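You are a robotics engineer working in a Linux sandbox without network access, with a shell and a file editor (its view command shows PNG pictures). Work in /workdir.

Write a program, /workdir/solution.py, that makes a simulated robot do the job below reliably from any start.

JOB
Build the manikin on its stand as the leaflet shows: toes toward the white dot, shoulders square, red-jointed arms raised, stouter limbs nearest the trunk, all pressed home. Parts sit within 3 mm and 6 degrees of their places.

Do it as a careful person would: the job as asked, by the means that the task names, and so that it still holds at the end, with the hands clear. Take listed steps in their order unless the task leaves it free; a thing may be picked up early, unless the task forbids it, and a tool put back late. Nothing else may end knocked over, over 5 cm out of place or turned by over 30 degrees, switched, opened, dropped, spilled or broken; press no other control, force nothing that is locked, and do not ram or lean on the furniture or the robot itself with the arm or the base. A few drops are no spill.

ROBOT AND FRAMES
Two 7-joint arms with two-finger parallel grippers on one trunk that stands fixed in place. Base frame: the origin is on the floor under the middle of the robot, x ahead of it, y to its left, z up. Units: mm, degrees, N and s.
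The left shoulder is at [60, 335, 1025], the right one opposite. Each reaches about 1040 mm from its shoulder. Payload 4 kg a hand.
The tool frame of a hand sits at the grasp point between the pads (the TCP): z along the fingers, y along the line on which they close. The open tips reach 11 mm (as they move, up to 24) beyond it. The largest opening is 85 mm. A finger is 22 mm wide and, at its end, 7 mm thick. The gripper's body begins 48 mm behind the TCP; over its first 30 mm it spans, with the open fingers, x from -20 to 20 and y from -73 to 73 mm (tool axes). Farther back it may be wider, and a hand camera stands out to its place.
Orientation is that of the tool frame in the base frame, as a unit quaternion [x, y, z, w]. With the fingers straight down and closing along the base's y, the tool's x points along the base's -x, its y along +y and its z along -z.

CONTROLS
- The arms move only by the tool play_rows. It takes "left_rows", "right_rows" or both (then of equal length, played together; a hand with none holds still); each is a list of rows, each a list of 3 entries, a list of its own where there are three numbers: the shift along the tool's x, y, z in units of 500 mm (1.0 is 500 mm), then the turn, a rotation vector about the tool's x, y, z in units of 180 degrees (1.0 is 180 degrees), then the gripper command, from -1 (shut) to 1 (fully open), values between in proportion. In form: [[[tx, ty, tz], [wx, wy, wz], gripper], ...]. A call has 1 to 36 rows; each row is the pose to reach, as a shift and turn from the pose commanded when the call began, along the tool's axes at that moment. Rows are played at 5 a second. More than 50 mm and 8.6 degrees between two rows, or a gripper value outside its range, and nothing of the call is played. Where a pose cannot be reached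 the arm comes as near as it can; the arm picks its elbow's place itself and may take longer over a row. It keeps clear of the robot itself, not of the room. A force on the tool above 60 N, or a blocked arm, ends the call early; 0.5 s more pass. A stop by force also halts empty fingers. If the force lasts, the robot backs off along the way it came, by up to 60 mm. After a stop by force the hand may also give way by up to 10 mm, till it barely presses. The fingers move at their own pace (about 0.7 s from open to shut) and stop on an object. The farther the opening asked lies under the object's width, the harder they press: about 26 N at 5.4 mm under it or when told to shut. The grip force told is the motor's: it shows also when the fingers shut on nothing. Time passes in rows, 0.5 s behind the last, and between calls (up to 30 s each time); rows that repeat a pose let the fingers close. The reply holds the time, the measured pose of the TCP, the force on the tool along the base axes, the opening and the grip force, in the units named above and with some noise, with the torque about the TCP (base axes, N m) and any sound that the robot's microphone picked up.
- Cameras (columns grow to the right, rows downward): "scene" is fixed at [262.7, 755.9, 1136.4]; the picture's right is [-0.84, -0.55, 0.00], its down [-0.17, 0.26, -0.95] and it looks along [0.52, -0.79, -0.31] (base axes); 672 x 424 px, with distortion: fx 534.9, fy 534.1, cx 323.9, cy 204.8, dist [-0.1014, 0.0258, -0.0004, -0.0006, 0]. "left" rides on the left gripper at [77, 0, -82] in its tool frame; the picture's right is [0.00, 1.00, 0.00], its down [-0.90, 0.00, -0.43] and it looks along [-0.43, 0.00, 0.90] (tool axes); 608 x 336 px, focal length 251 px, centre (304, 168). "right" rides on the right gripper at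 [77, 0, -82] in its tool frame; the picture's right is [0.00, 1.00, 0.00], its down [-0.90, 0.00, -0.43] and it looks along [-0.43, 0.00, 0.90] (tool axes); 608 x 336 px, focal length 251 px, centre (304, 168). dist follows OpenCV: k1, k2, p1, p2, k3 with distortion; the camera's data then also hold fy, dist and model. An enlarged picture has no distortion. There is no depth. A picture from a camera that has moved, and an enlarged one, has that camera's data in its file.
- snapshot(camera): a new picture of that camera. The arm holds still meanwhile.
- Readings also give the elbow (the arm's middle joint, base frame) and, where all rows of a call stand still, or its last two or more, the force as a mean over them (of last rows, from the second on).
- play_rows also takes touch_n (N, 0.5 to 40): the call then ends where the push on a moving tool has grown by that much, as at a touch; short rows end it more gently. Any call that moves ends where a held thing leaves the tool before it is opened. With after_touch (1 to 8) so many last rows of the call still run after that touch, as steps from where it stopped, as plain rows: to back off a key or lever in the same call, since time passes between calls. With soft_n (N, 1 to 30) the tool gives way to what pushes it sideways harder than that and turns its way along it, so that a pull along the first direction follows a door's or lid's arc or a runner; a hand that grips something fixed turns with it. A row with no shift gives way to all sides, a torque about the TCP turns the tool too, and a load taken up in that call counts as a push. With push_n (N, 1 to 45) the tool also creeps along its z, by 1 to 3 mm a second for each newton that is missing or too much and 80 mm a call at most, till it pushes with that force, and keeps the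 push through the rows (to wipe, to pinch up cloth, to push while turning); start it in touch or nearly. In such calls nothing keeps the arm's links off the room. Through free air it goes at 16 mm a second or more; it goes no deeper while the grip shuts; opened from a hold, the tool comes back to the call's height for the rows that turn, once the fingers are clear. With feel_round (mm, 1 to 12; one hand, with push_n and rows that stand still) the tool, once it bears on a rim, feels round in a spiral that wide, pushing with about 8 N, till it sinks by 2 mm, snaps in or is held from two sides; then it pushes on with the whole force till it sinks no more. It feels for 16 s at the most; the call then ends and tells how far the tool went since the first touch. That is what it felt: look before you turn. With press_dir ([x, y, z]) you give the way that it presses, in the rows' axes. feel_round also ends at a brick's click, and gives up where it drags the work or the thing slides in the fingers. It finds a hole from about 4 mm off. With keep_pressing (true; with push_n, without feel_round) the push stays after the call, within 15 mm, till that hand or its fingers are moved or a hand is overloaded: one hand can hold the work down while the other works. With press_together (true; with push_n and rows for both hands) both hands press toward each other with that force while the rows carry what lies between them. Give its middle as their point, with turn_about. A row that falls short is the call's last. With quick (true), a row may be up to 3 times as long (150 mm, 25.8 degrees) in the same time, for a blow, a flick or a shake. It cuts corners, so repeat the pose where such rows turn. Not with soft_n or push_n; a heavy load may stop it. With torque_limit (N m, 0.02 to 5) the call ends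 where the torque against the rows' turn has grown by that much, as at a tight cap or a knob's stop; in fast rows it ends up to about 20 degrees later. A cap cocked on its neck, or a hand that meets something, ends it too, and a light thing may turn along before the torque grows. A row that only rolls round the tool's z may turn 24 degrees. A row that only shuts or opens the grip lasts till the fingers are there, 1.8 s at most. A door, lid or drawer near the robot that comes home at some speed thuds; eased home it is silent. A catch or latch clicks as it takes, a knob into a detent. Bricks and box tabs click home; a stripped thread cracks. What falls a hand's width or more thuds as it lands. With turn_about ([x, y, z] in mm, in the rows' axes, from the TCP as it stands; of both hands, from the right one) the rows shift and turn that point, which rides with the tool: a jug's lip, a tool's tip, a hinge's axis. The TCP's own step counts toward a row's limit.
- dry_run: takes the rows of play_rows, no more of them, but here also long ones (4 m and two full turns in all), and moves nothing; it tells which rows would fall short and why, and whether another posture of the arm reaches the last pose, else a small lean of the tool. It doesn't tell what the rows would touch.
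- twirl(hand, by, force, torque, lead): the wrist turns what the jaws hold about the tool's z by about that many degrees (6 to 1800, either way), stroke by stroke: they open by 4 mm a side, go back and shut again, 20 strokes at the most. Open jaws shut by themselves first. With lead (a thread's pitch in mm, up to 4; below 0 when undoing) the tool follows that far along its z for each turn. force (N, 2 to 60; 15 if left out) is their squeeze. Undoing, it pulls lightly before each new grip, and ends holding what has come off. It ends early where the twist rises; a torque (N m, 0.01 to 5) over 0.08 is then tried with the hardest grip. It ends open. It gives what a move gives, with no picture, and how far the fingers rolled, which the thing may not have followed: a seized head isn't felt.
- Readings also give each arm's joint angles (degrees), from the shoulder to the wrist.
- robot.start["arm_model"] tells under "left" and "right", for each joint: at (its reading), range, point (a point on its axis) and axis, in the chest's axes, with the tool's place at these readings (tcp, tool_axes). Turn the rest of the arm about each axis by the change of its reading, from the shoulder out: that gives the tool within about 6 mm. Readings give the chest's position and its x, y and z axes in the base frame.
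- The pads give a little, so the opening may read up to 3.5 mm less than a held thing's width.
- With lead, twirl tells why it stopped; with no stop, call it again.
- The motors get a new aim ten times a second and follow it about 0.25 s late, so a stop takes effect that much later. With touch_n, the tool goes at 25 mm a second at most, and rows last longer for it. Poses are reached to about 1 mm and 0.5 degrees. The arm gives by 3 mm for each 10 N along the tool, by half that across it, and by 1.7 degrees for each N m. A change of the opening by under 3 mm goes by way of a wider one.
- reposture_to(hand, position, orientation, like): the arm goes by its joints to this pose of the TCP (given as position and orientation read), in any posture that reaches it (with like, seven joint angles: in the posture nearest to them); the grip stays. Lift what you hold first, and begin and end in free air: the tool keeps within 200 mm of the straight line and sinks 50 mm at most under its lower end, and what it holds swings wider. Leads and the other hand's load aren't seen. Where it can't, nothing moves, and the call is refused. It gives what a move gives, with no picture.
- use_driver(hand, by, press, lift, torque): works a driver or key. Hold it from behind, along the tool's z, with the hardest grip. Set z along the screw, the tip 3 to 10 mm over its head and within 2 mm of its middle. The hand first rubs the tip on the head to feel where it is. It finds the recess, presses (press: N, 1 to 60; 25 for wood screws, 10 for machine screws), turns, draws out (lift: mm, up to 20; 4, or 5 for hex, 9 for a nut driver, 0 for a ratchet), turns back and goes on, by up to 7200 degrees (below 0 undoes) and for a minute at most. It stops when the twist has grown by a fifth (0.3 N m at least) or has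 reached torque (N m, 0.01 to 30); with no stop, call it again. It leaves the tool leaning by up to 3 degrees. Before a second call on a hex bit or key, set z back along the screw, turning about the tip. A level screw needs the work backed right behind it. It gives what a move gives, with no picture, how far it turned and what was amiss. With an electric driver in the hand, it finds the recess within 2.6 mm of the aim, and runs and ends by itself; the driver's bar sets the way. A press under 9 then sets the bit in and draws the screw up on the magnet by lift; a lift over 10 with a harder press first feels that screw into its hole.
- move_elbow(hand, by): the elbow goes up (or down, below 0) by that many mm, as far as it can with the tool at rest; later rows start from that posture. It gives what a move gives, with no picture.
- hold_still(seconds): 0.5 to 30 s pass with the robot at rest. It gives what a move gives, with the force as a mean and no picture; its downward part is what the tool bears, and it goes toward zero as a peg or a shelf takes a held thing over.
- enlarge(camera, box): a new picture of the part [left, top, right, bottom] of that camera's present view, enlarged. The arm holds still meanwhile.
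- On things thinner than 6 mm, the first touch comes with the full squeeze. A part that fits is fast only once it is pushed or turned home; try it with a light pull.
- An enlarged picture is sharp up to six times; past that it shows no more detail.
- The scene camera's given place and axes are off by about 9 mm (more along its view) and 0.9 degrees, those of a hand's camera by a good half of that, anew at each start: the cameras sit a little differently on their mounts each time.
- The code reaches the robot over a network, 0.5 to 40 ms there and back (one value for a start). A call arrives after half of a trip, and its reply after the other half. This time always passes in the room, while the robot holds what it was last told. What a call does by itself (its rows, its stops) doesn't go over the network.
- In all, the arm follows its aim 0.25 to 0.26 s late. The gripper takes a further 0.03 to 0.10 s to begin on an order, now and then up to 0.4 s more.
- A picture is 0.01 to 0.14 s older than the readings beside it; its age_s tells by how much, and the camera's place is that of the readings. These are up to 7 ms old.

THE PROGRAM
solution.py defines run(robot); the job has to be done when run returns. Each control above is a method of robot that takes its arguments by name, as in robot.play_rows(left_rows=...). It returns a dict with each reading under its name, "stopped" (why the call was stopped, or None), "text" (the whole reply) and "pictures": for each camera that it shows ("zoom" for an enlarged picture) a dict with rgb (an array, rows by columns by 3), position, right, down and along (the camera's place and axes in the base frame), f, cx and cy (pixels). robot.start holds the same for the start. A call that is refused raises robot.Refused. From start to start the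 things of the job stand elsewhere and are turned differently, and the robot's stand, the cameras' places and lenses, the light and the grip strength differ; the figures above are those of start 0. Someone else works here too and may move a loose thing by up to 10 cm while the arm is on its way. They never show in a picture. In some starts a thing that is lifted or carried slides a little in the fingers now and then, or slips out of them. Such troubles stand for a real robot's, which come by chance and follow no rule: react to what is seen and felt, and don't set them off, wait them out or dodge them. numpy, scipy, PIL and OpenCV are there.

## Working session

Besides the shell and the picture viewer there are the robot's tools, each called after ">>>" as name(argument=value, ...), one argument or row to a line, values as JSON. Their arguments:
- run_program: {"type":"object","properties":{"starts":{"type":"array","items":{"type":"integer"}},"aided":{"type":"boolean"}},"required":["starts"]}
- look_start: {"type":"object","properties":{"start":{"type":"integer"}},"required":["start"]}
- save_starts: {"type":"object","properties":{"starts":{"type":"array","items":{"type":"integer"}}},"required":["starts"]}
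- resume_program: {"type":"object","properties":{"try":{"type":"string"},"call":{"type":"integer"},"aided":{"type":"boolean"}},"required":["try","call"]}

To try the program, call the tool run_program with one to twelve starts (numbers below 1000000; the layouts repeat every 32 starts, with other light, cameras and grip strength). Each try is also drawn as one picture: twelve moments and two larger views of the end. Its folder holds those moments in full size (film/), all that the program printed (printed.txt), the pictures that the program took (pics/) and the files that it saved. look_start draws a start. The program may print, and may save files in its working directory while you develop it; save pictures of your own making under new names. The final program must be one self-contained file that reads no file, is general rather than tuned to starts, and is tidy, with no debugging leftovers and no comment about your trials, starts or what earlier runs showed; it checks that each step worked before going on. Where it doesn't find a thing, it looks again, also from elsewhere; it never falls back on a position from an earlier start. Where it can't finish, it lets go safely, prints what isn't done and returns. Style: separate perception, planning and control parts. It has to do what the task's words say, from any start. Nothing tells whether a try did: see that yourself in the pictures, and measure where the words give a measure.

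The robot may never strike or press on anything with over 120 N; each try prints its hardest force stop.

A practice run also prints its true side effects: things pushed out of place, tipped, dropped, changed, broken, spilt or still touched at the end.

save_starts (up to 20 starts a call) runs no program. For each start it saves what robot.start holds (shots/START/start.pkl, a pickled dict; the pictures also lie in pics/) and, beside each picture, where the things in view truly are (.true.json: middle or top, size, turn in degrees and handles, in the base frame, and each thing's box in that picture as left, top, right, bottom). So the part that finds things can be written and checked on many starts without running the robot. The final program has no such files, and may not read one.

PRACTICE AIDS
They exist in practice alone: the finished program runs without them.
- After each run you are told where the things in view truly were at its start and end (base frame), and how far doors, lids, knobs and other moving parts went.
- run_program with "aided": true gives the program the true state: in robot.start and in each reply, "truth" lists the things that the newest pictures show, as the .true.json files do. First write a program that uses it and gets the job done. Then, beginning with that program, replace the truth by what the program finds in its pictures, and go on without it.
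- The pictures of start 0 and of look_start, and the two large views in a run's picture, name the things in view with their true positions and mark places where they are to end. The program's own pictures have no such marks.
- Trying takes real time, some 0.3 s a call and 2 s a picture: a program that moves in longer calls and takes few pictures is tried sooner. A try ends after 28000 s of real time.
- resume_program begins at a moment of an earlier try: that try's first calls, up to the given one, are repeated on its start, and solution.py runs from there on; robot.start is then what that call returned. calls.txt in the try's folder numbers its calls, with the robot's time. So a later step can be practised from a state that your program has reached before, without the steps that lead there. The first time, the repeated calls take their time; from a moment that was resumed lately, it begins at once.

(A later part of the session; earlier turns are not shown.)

>>> run_program(
  starts=[2,4,5,6,7,8,10,11,12,13],
  aided=true,
)

```text
start 2: the program ran to its end; ended at 1362 s after 1244 calls; force stops 0; side effects: none; picture: runs/033_start2/film.png
truly, at the start (base frame, mm): manikin stand middle [736.0, -30.0, 753.0], turned -79.0 degrees; manikin hip block middle [752.0, 282.0, 764.0], turned -99.0 degrees; manikin foot middle [657.0, 247.0, 759.0], turned -99.0 degrees; manikin shin middle [737.0, 193.0, 775.0], turned -99.0 degrees; manikin thigh middle [766.0, 371.0, 779.0], turned -99.0 degrees; manikin foot middle [686.0, -188.0, 759.0], turned -89.0 degrees; manikin shin middle [773.0, -196.0, 775.0], turned -89.0 degrees; manikin thigh middle [778.0, -376.0, 779.0], turned -89.0 degrees; manikin waist ball middle [681.0, 344.0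, 760.0], turned -99.0 degrees; manikin chest middle [776.0, -286.0, 772.0], turned -89.0 degrees; manikin head middle [697.0, -338.0, 767.0], turned -89.0 degrees; manikin upper arm middle [656.0, 196.0, 771.0], turned -99.0 degrees; manikin forearm middle [689.0, 394.0, 768.0], turned -99.0 degrees; manikin hand middle [673.0, 295.0, 762.0], turned -99.0 degrees; manikin upper arm middle [696.0, -288.0, 771.0], turned -89.0 degrees; manikin forearm middle [698.0, -388.0, 768.0], turned -89.0 degrees
truly, at the end (base frame, mm): manikin stand middle [736.0, -30.0, 753.0], turned -79.0 degrees; manikin hip block middle [742.0, -29.0, 876.0], turned -80.0 degrees; manikin foot middle [733.0, -18.0, 769.0], turned -79.0 degrees; manikin shin middle [740.0, -16.0, 797.0], turned -159.0 degrees; manikin thigh middle [744.0, -41.0, 846.0], turned -129.0 degrees; manikin foot middle [737.0, -42.0, 769.0], turned -79.0 degrees; manikin shin middle [744.0, -41.0, 797.0], turned -78.0 degrees; manikin thigh middle [740.0, -16.0, 846.0], turned -95.0 degrees; manikin waist ball middle [742.0, -29.0, 894.0], turned -151.0 degrees; manikin chest middle [742.0, -29.0, 921.0], turned -79.0 degrees; manikin head middle [742.0, -29.0, 955.0], turned -68.0 degrees; manikin upper arm middle [737.0, -3.0, 954.0], turned -169.0 degrees; manikin forearm middle [737.0, -3.0, 988.0], turned -137.0 degrees; manikin hand middle [737.0, -3.0, 1013.0], turned 101.0 degrees; manikin forearm middle [747.0, -55.0, 988.0], turned -57.0 degrees; manikin hand middle [747.0, -55.0, 1013.0], turned 101.0 degrees
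DROP foot [732. -18. 778.]
Looking again: the foot was let fall.
DROP thigh [642. -79. 880.]
Looking again: the thigh was let fall.
DROP hip block [743. -30. 888.]
Looking again: the hip block was let fall.
RESEAT hip block 0.4 True
DROP waist ball [682. 344. 781.]
Looking again: the waist ball was let fall.
DROP chest [663. -98. 928.]
Looking again: the chest was let fall.
DROP upper arm [ 729. -164.  994.]
Looking again: the upper arm was let fall.
DROP forearm [738.  -4. 983.]
Looking again: the forearm was let fall.
RESEAT forearm 0.0 True
DROP hand [ 640.  -76. 1055.]
Looking again: the hand was let fall.
The manikin is built.

start 4: the program ran to its end; ended at 2168 s after 1815 calls; force stops 0; side effects: none; picture: runs/033_start4/film.png
truly, at the start (base frame, mm): manikin stand middle [749.0, -56.0, 753.0], turned -82.0 degrees; manikin hip block middle [740.0, 273.0, 764.0], turned -80.0 degrees; manikin foot middle [663.0, 209.0, 759.0], turned -80.0 degrees; manikin shin middle [756.0, 184.0, 775.0], turned -80.0 degrees; manikin thigh middle [725.0, 362.0, 779.0], turned -80.0 degrees; manikin foot middle [689.0, -209.0, 759.0], turned -94.0 degrees; manikin shin middle [776.0, -225.0, 775.0], turned -94.0 degrees; manikin thigh middle [762.0, -405.0, 779.0], turned -94.0 degrees; manikin waist ball middle [653.0, 309.0, 760.0], turned -80.0 degrees; manikin chest middle [769.0, -315.0, 772.0], turned -94.0 degrees; manikin head middle [686.0, -359.0, 767.0], turned -94.0 degrees; manikin upper arm middle [679.0, 161.0, 771.0], turned -80.0 degrees; manikin forearm middle [644.0, 358.0, 768.0], turned -80.0 degrees; manikin hand middle [661.0, 259.0, 762.0], turned -80.0 degrees; manikin upper arm middle [689.0, -309.0, 771.0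], turned -94.0 degrees; manikin forearm middle [682.0, -409.0, 768.0], turned -94.0 degrees
truly, at the end (base frame, mm): manikin stand middle [753.0, -57.0, 753.0], turned -80.0 degrees; manikin hip block middle [740.0, 273.0, 764.0], turned -80.0 degrees; manikin foot middle [623.0, -171.0, 750.0], turned 0.0 degrees; manikin shin middle [756.0, 184.0, 775.0], turned -80.0 degrees; manikin thigh middle [725.0, 362.0, 779.0], turned -80.0 degrees; manikin foot middle [753.0, -69.0, 769.0], turned -84.0 degrees; manikin shin middle [776.0, -225.0, 775.0], turned -94.0 degrees; manikin thigh middle [763.0, -405.0, 779.0], turned -94.0 degrees; manikin waist ball middle [653.0, 309.0, 760.0], turned -80.0 degrees; manikin chest middle [769.0, -315.0, 772.0], turned -94.0 degrees; manikin head middle [686.0, -359.0, 767.0], turned -94.0 degrees; manikin upper arm middle [679.0, 161.0, 771.0], turned -80.0 degrees; manikin forearm middle [644.0, 358.0, 768.0], turned -80.0 degrees; manikin hand middle [661.0, 259.0, 762.0], turned -80.0 degrees; manikin upper arm middle [690.0, -309.0, 771.0], turned -94.0 degrees; manikin forearm middle [682.0, -409.0, 768.0], turned -94.0 degrees
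DROP foot [638. -59. 808.]
Looking again: the foot was let fall.
DROP foot [750. -69. 774.]
Looking again: the foot was let fall.
RESEAT foot -2.4 True
Looking again: the fingers missed the foot.
Looking again: the foot was laid out for a better grasp.
Looking again: no foot is to be seen.
Looking again: no foot is to be seen.
Looking again: no foot is to be seen.
Looking again: no foot is to be seen.
Looking again: no foot is to be seen.
Looking again: no foot is to be seen.
Looking again: no foot is to be seen.
Not done: one foot is not mounted; one shin is not mounted; one shin is not mounted; one thigh is not mounted; one thigh is not mounted; one hip block is not mounted; one waist ball is not mounted; one chest is not mounted; one head is not mounted; one upper arm is not mounted; one upper arm is not mounted; one forearm is not mounted; one forearm is not mounted; one hand is not mounted; one hand is not mounted.

start 5: the program ran to its end; ended at 2833 s after 2301 calls; force stops 0; side effects: none; picture: runs/033_start5/film.png
truly, at the start (base frame, mm): manikin stand middle [752.0, -4.0, 753.0], turned -69.0 degrees; manikin hip block middle [776.0, 267.0, 764.0], turned -92.0 degrees; manikin foot middle [688.0, 220.0, 759.0], turned -92.0 degrees; manikin shin middle [773.0, 177.0, 775.0], turned -92.0 degrees; manikin thigh middle [780.0, 357.0, 779.0], turned -92.0 degrees; manikin foot middle [672.0, -213.0, 759.0], turned -86.0 degrees; manikin shin middle [759.0, -218.0, 775.0], turned -86.0 degrees; manikin thigh middle [771.0, -397.0, 779.0], turned -86.0 degrees; manikin waist ball middle [698.0, 320.0, 760.0], turned -92.0 degrees; manikin chest middle [765.0, -307.0, 772.0], turned -86.0 degrees; manikin head middle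 [689.0, -363.0, 767.0], turned -86.0 degrees; manikin upper arm middle [693.0, 170.0, 771.0], turned -92.0 degrees; manikin forearm middle [700.0, 370.0, 768.0], turned -92.0 degrees; manikin hand middle [696.0, 270.0, 762.0], turned -92.0 degrees; manikin upper arm middle [685.0, -313.0, 771.0], turned -86.0 degrees; manikin forearm middle [692.0, -413.0, 768.0], turned -86.0 degrees
truly, at the end (base frame, mm): manikin stand middle [752.0, -4.0, 753.0], turned -69.0 degrees; manikin hip block middle [776.0, 267.0, 764.0], turned -92.0 degrees; manikin foot middle [636.0, -54.0, 750.0], turned -26.0 degrees; manikin shin middle [773.0, 177.0, 775.0], turned -92.0 degrees; manikin thigh middle [780.0, 357.0, 779.0], turned -92.0 degrees; manikin foot middle [740.0, -75.0, 753.0], turned -42.0 degrees; manikin shin middle [759.0, -218.0, 775.0], turned -86.0 degrees; manikin thigh middle [771.0, -397.0, 779.0], turned -86.0 degrees; manikin waist ball middle [698.0, 320.0, 760.0], turned -92.0 degrees; manikin chest middle [765.0, -307.0, 772.0], turned -86.0 degrees; manikin head middle [689.0, -363.0, 767.0], turned -86.0 degrees; manikin upper arm middle [693.0, 170.0, 771.0], turned -92.0 degrees; manikin forearm middle [700.0, 370.0, 768.0], turned -92.0 degrees; manikin upper arm middle [685.0, -313.0, 771.0], turned -86.0 degrees; manikin forearm middle [692.0, -413.0, 768.0], turned -86.0 degrees; manikin hand middle [682.0, -263.0, 762.0], turned -86.0 degrees
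DROP foot [722.  -1. 778.]
Looking again: the foot was let fall.
DROP foot [652. -54. 808.]
Looking again: the foot was let fall.
Looking again: no foot is to be seen.
Looking again: no foot is to be seen.
Looking again: no foot is to be seen.
Looking again: no foot is to be seen.
Looking again: no foot is to be seen.
Looking again: no foot is to be seen.
Looking again: no foot is to be seen.
Not done: one foot is not mounted; one foot is not mounted; one shin is not mounted; one shin is not mounted; one thigh is not mounted; one thigh is not mounted; one hip block is not mounted; one waist ball is not mounted; one chest is not mounted; one head is not mounted; one upper arm is not mounted; one upper arm is not mounted; one forearm is not mounted; one forearm is not mounted; one hand is not mounted; one hand is not mounted.

start 6: the program ran to its end; ended at 2002 s after 2052 calls; force stops 0; side effects: mk waist on the floor; picture: runs/033_start6/film.png
truly, at the start (base frame, mm): manikin stand middle [753.0, 32.0, 753.0], turned -76.0 degrees; manikin hip block middle [757.0, 285.0, 764.0], turned -76.0 degrees; manikin foot middle [684.0, 216.0, 759.0], turned -76.0 degrees; manikin shin middle [778.0, 198.0, 775.0], turned -76.0 degrees; manikin thigh middle [735.0, 373.0, 779.0], turned -76.0 degrees; manikin foot middle [675.0, -207.0, 759.0], turned -87.0 degrees; manikin shin middle [763.0, -212.0, 775.0], turned -87.0 degrees; manikin thigh middle [773.0, -392.0, 779.0], turned -87.0 degrees; manikin waist ball middle [667.0, 314.0, 760.0], turned -76.0 degrees; manikin chest middle [768.0, -302.0, 772.0], turned -87.0 degrees; manikin head middle [691.0, -357.0, 767.0], turned -87.0 degrees; manikin upper arm middle [703.0, 169.0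, 771.0], turned -76.0 degrees; manikin forearm middle [655.0, 363.0, 768.0], turned -76.0 degrees; manikin hand middle [679.0, 266.0, 762.0], turned -76.0 degrees; manikin upper arm middle [688.0, -307.0, 771.0], turned -87.0 degrees; manikin forearm middle [693.0, -406.0, 768.0], turned -87.0 degrees
truly, at the end (base frame, mm): manikin stand middle [753.0, 32.0, 753.0], turned -76.0 degrees; manikin hip block middle [759.0, 33.0, 876.0], turned -77.0 degrees; manikin foot middle [749.0, 44.0, 769.0], turned -77.0 degrees; manikin shin middle [756.0, 45.0, 797.0], turned -133.0 degrees; manikin thigh middle [756.0, 45.0, 846.0], turned -142.0 degrees; manikin foot middle [755.0, 19.0, 769.0], turned -77.0 degrees; manikin shin middle [762.0, 21.0, 797.0], turned -75.0 degrees; manikin thigh middle [762.0, 21.0, 846.0], turned -63.0 degrees; manikin chest middle [768.0, -302.0, 772.0], turned -87.0 degrees; manikin head middle [691.0, -357.0, 767.0], turned -87.0 degrees; manikin upper arm middle [702.0, 169.0, 771.0], turned -76.0 degrees; manikin forearm middle [654.0, 363.0, 768.0], turned -76.0 degrees; manikin hand middle [678.0, 266.0, 762.0], turned -76.0 degrees; manikin upper arm middle [688.0, -307.0, 771.0], turned -87.0 degrees; manikin forearm middle [693.0, -407.0, 768.0], turned -87.0 degrees; manikin hand middle [685.0, -257.0, 762.0], turned -87.0 degrees
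DROP shin [ 763. -212.  796.]
Looking again: the shin was let fall.
DROP shin [742.   2. 807.]
Looking again: the shin was let fall.
RESEAT hip block 0.5 True
DROP waist ball [738.  49. 901.]
Looking again: the waist ball was let fall.
Looking again: no waist ball is to be seen.
Looking again: no waist ball is to be seen.
Looking again: no waist ball is to be seen.
Looking again: no waist ball is to be seen.
Looking again: no waist ball is to be seen.
Looking again: no waist ball is to be seen.
Looking again: no waist ball is to be seen.
Looking again: no waist ball is to be seen.
Not done: one waist ball is not mounted; one chest is not mounted; one head is not mounted; one upper arm is not mounted; one upper arm is not mounted; one forearm is not mounted; one forearm is not mounted; one hand is not mounted; one hand is not mounted.

start 7: the program ran to its end; ended at 4155 s after 3322 calls; force stops 0; side effects: mk hand0 on the floor; picture: runs/033_start7/film.png
truly, at the start (base frame, mm): manikin stand middle [752.0, 17.0, 753.0], turned -109.0 degrees; manikin hip block middle [748.0, 278.0, 764.0], turned -95.0 degrees; manikin foot middle [657.0, 235.0, 759.0], turned -95.0 degrees; manikin shin middle [740.0, 188.0, 775.0], turned -95.0 degrees; manikin thigh middle [756.0, 367.0, 779.0], turned -95.0 degrees; manikin foot middle [676.0, -192.0, 759.0], turned -90.0 degrees; manikin shin middle [764.0, -201.0, 775.0], turned -90.0 degrees; manikin thigh middle [764.0, -381.0, 779.0], turned -90.0 degrees; manikin waist ball middle [672.0, 334.0, 760.0], turned -95.0 degrees; manikin chest middle [764.0, -291.0, 772.0], turned -90.0 degrees; manikin head middle [684.0, -341.0, 767.0], turned -90.0 degrees; manikin upper arm middle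 [659.0, 185.0, 771.0], turned -95.0 degrees; manikin forearm middle [677.0, 384.0, 768.0], turned -95.0 degrees; manikin hand middle [668.0, 285.0, 762.0], turned -95.0 degrees; manikin upper arm middle [684.0, -291.0, 771.0], turned -90.0 degrees; manikin forearm middle [684.0, -391.0, 768.0], turned -90.0 degrees
truly, at the end (base frame, mm): manikin stand middle [753.0, 17.0, 753.0], turned -109.0 degrees; manikin hip block middle [758.0, 15.0, 876.0], turned -110.0 degrees; manikin foot middle [755.0, 30.0, 769.0], turned -108.0 degrees; manikin shin middle [762.0, 27.0, 797.0], turned -113.0 degrees; manikin thigh middle [762.0, 27.0, 846.0], turned -123.0 degrees; manikin foot middle [747.0, 6.0, 769.0], turned -109.0 degrees; manikin shin middle [754.0, 4.0, 797.0], turned -49.0 degrees; manikin thigh middle [754.0, 4.0, 846.0], turned -29.0 degrees; manikin waist ball middle [758.0, 15.0, 894.0], turned -132.0 degrees; manikin chest middle [758.0, 15.0, 921.0], turned -108.0 degrees; manikin parts board middle [708.0, 282.0, 748.0], turned -95.0 degrees; manikin parts board middle [724.0, -291.0, 748.0], turned -90.0 degrees
DROP shin [755.   4. 802.]
Looking again: the shin was let fall.
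RESEAT shin 0.0 True
DROP hip block [730.  27. 894.]
Looking again: the hip block was let fall.
Looking again: the hip block has slid too far in the fingers.
Looking again: the hip block was put down to be taken anew.
DROP forearm [ 652.   44. 1026.]
Looking again: the forearm was let fall.
DROP hand [ 570. -276.  952.]
Looking again: the hand was let fall.
Looking again: no hand is to be seen.
Looking again: no hand is to be seen.
Looking again: no hand is to be seen.
Looking again: no hand is to be seen.
Looking again: no hand is to be seen.
Looking again: no hand is to be seen.
Looking again: no hand is to be seen.
Looking again: no hand is to be seen.
Looking again: no hand is to be seen.
Not done: one hand is not mounted.

start 8: the program ran to its end; ended at 1086 s after 938 calls; force stops 0; side effects: none; picture: runs/033_start8/film.png
truly, at the start (base frame, mm): manikin stand middle [743.0, -2.0, 753.0], turned -89.0 degrees; manikin hip block middle [740.0, 281.0, 764.0], turned -78.0 degrees; manikin foot middle [665.0, 214.0, 759.0], turned -78.0 degrees; manikin shin middle [759.0, 193.0, 775.0], turned -78.0 degrees; manikin thigh middle [722.0, 369.0, 779.0], turned -78.0 degrees; manikin foot middle [660.0, -211.0, 759.0], turned -92.0 degrees; manikin shin middle [747.0, -224.0, 775.0], turned -92.0 degrees; manikin thigh middle [742.0, -404.0, 779.0], turned -92.0 degrees; manikin waist ball middle [652.0, 314.0, 760.0], turned -78.0 degrees; manikin chest middle [744.0, -314.0, 772.0], turned -92.0 degrees; manikin head middle [663.0, -361.0, 767.0], turned -92.0 degrees; manikin upper arm middle [683.0, 167.0, 771.0], turned -78.0 degrees; manikin forearm middle [641.0, 363.0, 768.0], turned -78.0 degrees; manikin hand middle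 [662.0, 265.0, 762.0], turned -78.0 degrees; manikin upper arm middle [664.0, -311.0, 771.0], turned -92.0 degrees; manikin forearm middle [661.0, -411.0, 768.0], turned -92.0 degrees
truly, at the end (base frame, mm): manikin stand middle [743.0, -2.0, 753.0], turned -89.0 degrees; manikin hip block middle [749.0, -2.0, 876.0], turned -89.0 degrees; manikin foot middle [741.0, 10.0, 769.0], turned -89.0 degrees; manikin shin middle [749.0, 11.0, 797.0], turned -148.0 degrees; manikin thigh middle [749.0, 11.0, 846.0], turned -157.0 degrees; manikin foot middle [742.0, -14.0, 769.0], turned -90.0 degrees; manikin shin middle [749.0, -14.0, 797.0], turned -82.0 degrees; manikin thigh middle [749.0, -14.0, 846.0], turned -61.0 degrees; manikin waist ball middle [749.0, -2.0, 894.0], turned -144.0 degrees; manikin chest middle [749.0, -2.0, 921.0], turned -88.0 degrees; manikin head middle [749.0, -1.0, 954.0], turned -50.0 degrees; manikin upper arm middle [748.0, 25.0, 954.0], turned -127.0 degrees; manikin forearm middle [748.0, 25.0, 988.0], turned -96.0 degrees; manikin hand middle [748.0, 25.0, 1013.0], turned -90.0 degrees; manikin upper arm middle [750.0, -28.0, 954.0], turned 60.0 degrees; manikin forearm middle [750.0, -28.0, 988.0], turned -57.0 degrees
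DROP chest [ 683. -144.  887.]
Looking again: the chest was let fall.
DROP upper arm [ 695. -202.  909.]
Looking again: the upper arm was let fall.
DROP hand [ 749.   25. 1021.]
Looking again: the hand was let fall.
RESEAT hand 6.2 True
Looking again: the stand may have turned with the hand.
The manikin is built.

start 10: the program ran to its end; ended at 1858 s after 1960 calls; force stops 0; side effects: mk waist on the floor; picture: runs/033_start10/film.png
truly, at the start (base frame, mm): manikin stand middle [743.0, -10.0, 753.0], turned -101.0 degrees; manikin hip block middle [776.0, 271.0, 764.0], turned -91.0 degrees; manikin foot middle [688.0, 222.0, 759.0], turned -91.0 degrees; manikin shin middle [775.0, 181.0, 775.0], turned -91.0 degrees; manikin thigh middle [777.0, 361.0, 779.0], turned -91.0 degrees; manikin foot middle [657.0, -190.0, 759.0], turned -86.0 degrees; manikin shin middle [745.0, -194.0, 775.0], turned -86.0 degrees; manikin thigh middle [757.0, -374.0, 779.0], turned -86.0 degrees; manikin waist ball middle [697.0, 322.0, 760.0], turned -91.0 degrees; manikin chest middle [751.0, -284.0, 772.0], turned -86.0 degrees; manikin head middle [674.0, -339.0, 767.0], turned -86.0 degrees; manikin upper arm middle [695.0, 172.0, 771.0], turned -91.0 degrees; manikin forearm middle [697.0, 372.0, 768.0], turned -91.0 degrees; manikin hand middle [696.0, 272.0, 762.0], turned -91.0 degrees; manikin upper arm middle [671.0, -290.0, 771.0], turned -86.0 degrees; manikin forearm middle [678.0, -389.0, 768.0], turned -86.0 degrees
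truly, at the end (base frame, mm): manikin stand middle [743.0, -11.0, 753.0], turned -101.0 degrees; manikin hip block middle [749.0, -12.0, 876.0], turned -101.0 degrees; manikin foot middle [744.0, 2.0, 769.0], turned -101.0 degrees; manikin shin middle [751.0, 0.0, 797.0], turned -101.0 degrees; manikin thigh middle [751.0, 0.0, 846.0], turned -111.0 degrees; manikin foot middle [739.0, -23.0, 769.0], turned -99.0 degrees; manikin shin middle [747.0, -24.0, 797.0], turned -27.0 degrees; manikin thigh middle [747.0, -24.0, 846.0], turned -17.0 degrees; manikin chest middle [751.0, -284.0, 772.0], turned -86.0 degrees; manikin head middle [674.0, -339.0, 767.0], turned -86.0 degrees; manikin upper arm middle [695.0, 172.0, 771.0], turned -91.0 degrees; manikin forearm middle [697.0, 372.0, 768.0], turned -91.0 degrees; manikin hand middle [696.0, 272.0, 762.0], turned -91.0 degrees; manikin upper arm middle [671.0, -290.0, 771.0], turned -86.0 degrees; manikin forearm middle [678.0, -389.0, 768.0], turned -86.0 degrees; manikin hand middle [668.0, -240.0, 762.0], turned -86.0 degrees
DROP waist ball [729.   6. 904.]
Looking again: the waist ball was let fall.
Looking again: no waist ball is to be seen.
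Looking again: no waist ball is to be seen.
Looking again: no waist ball is to be seen.
Looking again: no waist ball is to be seen.
Looking again: no waist ball is to be seen.
Looking again: no waist ball is to be seen.
Looking again: no waist ball is to be seen.
Looking again: no waist ball is to be seen.
Not done: one waist ball is not mounted; one chest is not mounted; one head is not mounted; one upper arm is not mounted; one upper arm is not mounted; one forearm is not mounted; one forearm is not mounted; one hand is not mounted; one hand is not mounted.

start 11: the program ran to its end; ended at 977 s after 936 calls; force stops 0; side effects: none; picture: runs/033_start11/film.png
truly, at the start (base frame, mm): manikin stand middle [743.0, 11.0, 753.0], turned -73.0 degrees; manikin hip block middle [763.0, 288.0, 764.0], turned -87.0 degrees; manikin foot middle [678.0, 235.0, 759.0], turned -87.0 degrees; manikin shin middle [767.0, 199.0, 775.0], turned -87.0 degrees; manikin thigh middle [759.0, 378.0, 779.0], turned -87.0 degrees; manikin foot middle [674.0, -207.0, 759.0], turned -87.0 degrees; manikin shin middle [761.0, -212.0, 775.0], turned -87.0 degrees; manikin thigh middle [771.0, -392.0, 779.0], turned -87.0 degrees; manikin waist ball middle [681.0, 335.0, 760.0], turned -87.0 degrees; manikin chest middle [766.0, -302.0, 772.0], turned -87.0 degrees; manikin head middle [689.0, -356.0, 767.0], turned -87.0 degrees; manikin upper arm middle [687.0, 185.0, 771.0], turned -87.0 degrees; manikin forearm middle [678.0, 385.0, 768.0], turned -87.0 degrees; manikin hand middle [683.0, 285.0, 762.0], turned -87.0 degrees; manikin upper arm middle [686.0, -306.0, 771.0], turned -87.0 degrees; manikin forearm middle [692.0, -406.0, 768.0], turned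 -87.0 degrees
truly, at the end (base frame, mm): manikin stand middle [743.0, 11.0, 753.0], turned -72.0 degrees; manikin hip block middle [748.0, 13.0, 876.0], turned -73.0 degrees; manikin foot middle [738.0, 23.0, 769.0], turned -73.0 degrees; manikin shin middle [745.0, 25.0, 797.0], turned -140.0 degrees; manikin thigh middle [745.0, 25.0, 846.0], turned -150.0 degrees; manikin foot middle [746.0, -1.0, 769.0], turned -73.0 degrees; manikin shin middle [753.0, 1.0, 797.0], turned -78.0 degrees; manikin thigh middle [752.0, 1.0, 846.0], turned -59.0 degrees; manikin waist ball middle [618.0, 120.0, 748.0], turned 158.0 degrees; manikin chest middle [766.0, -302.0, 772.0], turned -87.0 degrees; manikin head middle [689.0, -356.0, 767.0], turned -87.0 degrees; manikin upper arm middle [687.0, 185.0, 771.0], turned -88.0 degrees; manikin forearm middle [678.0, 385.0, 768.0], turned -88.0 degrees; manikin hand middle [683.0, 285.0, 762.0], turned -90.0 degrees; manikin upper arm middle [686.0, -306.0, 771.0], turned -87.0 degrees; manikin forearm middle [692.0, -406.0, 768.0], turned -87.0 degrees
DROP shin [752.   0. 802.]
Looking again: the shin was let fall.
RESEAT shin 0.0 True
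RESEAT hip block 0.3 True
DROP waist ball [675. 170. 883.]
Looking again: the waist ball was let fall.
Looking again: the waist ball has slid too far in the fingers.
Looking again: the waist ball was put down to be taken anew.
Looking again: the waist ball has slid too far in the fingers.
Looking again: the waist ball was put down to be taken anew.
Looking again: the waist ball has slid too far in the fingers.
Looking again: the waist ball was put down to be taken anew.
Looking again: the waist ball has slid too far in the fingers.
Looking again: the waist ball was put down to be taken anew.
Not done: one waist ball is not mounted; one chest is not mounted; one head is not mounted; one upper arm is not mounted; one upper arm is not mounted; one forearm is not mounted; one forearm is not mounted; one hand is not mounted; one hand is not mounted.

start 12: the program ran to its end; ended at 2333 s after 2027 calls; force stops 0; side effects: none; picture: runs/033_start12/film.png
truly, at the start (base frame, mm): manikin stand middle [735.0, -44.0, 753.0], turned -87.0 degrees; manikin hip block middle [758.0, 288.0, 764.0], turned -85.0 degrees; manikin foot middle [676.0, 231.0, 759.0], turned -85.0 degrees; manikin shin middle [766.0, 199.0, 775.0], turned -85.0 degrees; manikin thigh middle [751.0, 378.0, 779.0], turned -85.0 degrees; manikin foot middle [681.0, -173.0, 759.0], turned -101.0 degrees; manikin shin middle [765.0, -199.0, 775.0], turned -101.0 degrees; manikin thigh middle [732.0, -376.0, 779.0], turned -101.0 degrees; manikin waist ball middle [674.0, 331.0, 760.0], turned -85.0 degrees; manikin chest middle [748.0, -287.0, 772.0], turned -101.0 degrees; manikin head middle [660.0, -321.0, 767.0], turned -101.0 degrees; manikin upper arm middle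 [687.0, 182.0, 771.0], turned -85.0 degrees; manikin forearm middle [670.0, 381.0, 768.0], turned -85.0 degrees; manikin hand middle [679.0, 282.0, 762.0], turned -85.0 degrees; manikin upper arm middle [670.0, -272.0, 771.0], turned -101.0 degrees; manikin forearm middle [651.0, -371.0, 768.0], turned -101.0 degrees
truly, at the end (base frame, mm): manikin stand middle [735.0, -44.0, 753.0], turned -87.0 degrees; manikin hip block middle [741.0, -44.0, 876.0], turned -87.0 degrees; manikin foot middle [733.0, -32.0, 769.0], turned -87.0 degrees; manikin shin middle [740.0, -31.0, 797.0], turned -152.0 degrees; manikin thigh middle [740.0, -31.0, 846.0], turned -162.0 degrees; manikin foot middle [734.0, -57.0, 769.0], turned -87.0 degrees; manikin shin middle [742.0, -56.0, 797.0], turned -74.0 degrees; manikin thigh middle [742.0, -56.0, 846.0], turned -89.0 degrees; manikin waist ball middle [741.0, -44.0, 894.0], turned -132.0 degrees; manikin chest middle [741.0, -44.0, 921.0], turned -86.0 degrees; manikin head middle [741.0, -44.0, 954.0], turned -88.0 degrees; manikin upper arm middle [739.0, -18.0, 954.0], turned 31.0 degrees; manikin forearm middle [739.0, -18.0, 988.0], turned -111.0 degrees; manikin hand middle [739.0, -18.0, 1013.0], turned -92.0 degrees; manikin upper arm middle [743.0, -70.0, 954.0], turned -37.0 degrees; manikin forearm middle [743.0, -70.0, 988.0], turned -78.0 degrees
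DROP foot [708. -58. 779.]
Looking again: the foot was let fall.
Looking again: no foot is to be seen.
DROP shin [ 763. -200.  797.]
Looking again: the shin was let fall.
DROP thigh [714. -65. 850.]
Looking again: the thigh was let fall.
DROP head [639. -89. 999.]
Looking again: the head was let fall.
DROP upper arm [728.   9. 962.]
Looking again: the upper arm was let fall.
DROP upper arm [794. 104. 924.]
Looking again: the upper arm was let fall.
Looking again: the upper arm was laid out for a better grasp.
Looking again: the figure is not where it was.
Looking again: the figure is not where it was.
Looking again: the upper arm was put down to be taken anew.
Looking again: the right arm finds no posture for its way.
Looking again: the right arm finds no posture for its way.
Looking again: the hand was put down to be taken anew.
The manikin is built.

start 13: the program ran to its end; ended at 1356 s after 1244 calls; force stops 0; side effects: none; picture: runs/033_start13/film.png
truly, at the start (base frame, mm): manikin stand middle [774.0, 20.0, 753.0], turned -88.0 degrees; manikin hip block middle [764.0, 294.0, 764.0], turned -88.0 degrees; manikin foot middle [678.0, 242.0, 759.0], turned -88.0 degrees; manikin shin middle [766.0, 204.0, 775.0], turned -88.0 degrees; manikin thigh middle [761.0, 384.0, 779.0], turned -88.0 degrees; manikin foot middle [691.0, -174.0, 759.0], turned -110.0 degrees; manikin shin middle [770.0, -213.0, 775.0], turned -110.0 degrees; manikin thigh middle [710.0, -383.0, 779.0], turned -110.0 degrees; manikin waist ball middle [682.0, 342.0, 760.0], turned -88.0 degrees; manikin chest middle [740.0, -298.0, 772.0], turned -110.0 degrees; manikin head middle [647.0, -318.0, 767.0], turned -110.0 degrees; manikin upper arm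 middle [687.0, 192.0, 771.0], turned -88.0 degrees; manikin forearm middle [681.0, 392.0, 768.0], turned -88.0 degrees; manikin hand middle [684.0, 292.0, 762.0], turned -88.0 degrees; manikin upper arm middle [664.0, -271.0, 771.0], turned -110.0 degrees; manikin forearm middle [631.0, -365.0, 768.0], turned -110.0 degrees
truly, at the end (base frame, mm): manikin stand middle [774.0, 19.0, 753.0], turned -88.0 degrees; manikin hip block middle [780.0, 20.0, 876.0], turned -88.0 degrees; manikin foot middle [772.0, 32.0, 769.0], turned -88.0 degrees; manikin shin middle [779.0, 32.0, 797.0], turned -147.0 degrees; manikin thigh middle [779.0, 32.0, 846.0], turned -166.0 degrees; manikin foot middle [773.0, 7.0, 769.0], turned -87.0 degrees; manikin shin middle [780.0, 7.0, 797.0], turned -79.0 degrees; manikin thigh middle [780.0, 7.0, 846.0], turned -88.0 degrees; manikin waist ball middle [780.0, 20.0, 894.0], turned -126.0 degrees; manikin chest middle [780.0, 20.0, 921.0], turned -88.0 degrees; manikin head middle [780.0, 20.0, 955.0], turned -144.0 degrees; manikin upper arm middle [779.0, 46.0, 954.0], turned -146.0 degrees; manikin forearm middle [779.0, 46.0, 988.0], turned -106.0 degrees; manikin hand middle [780.0, -7.0, 1013.0], turned -88.0 degrees; manikin upper arm middle [780.0, -7.0, 954.0], turned -59.0 degrees; manikin forearm middle [780.0, -7.0, 988.0], turned -87.0 degrees
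DROP hip block [780.  19. 895.]
Looking again: the hip block was let fall.
RESEAT hip block -0.5 True
Looking again: the head slipped out of the fingers.
Looking again: no head is to be seen.
Looking again: the left arm finds no posture for its way.
Looking again: the left arm finds no posture for its way.
Looking again: the hand was put down to be taken anew.
The manikin is built.
```

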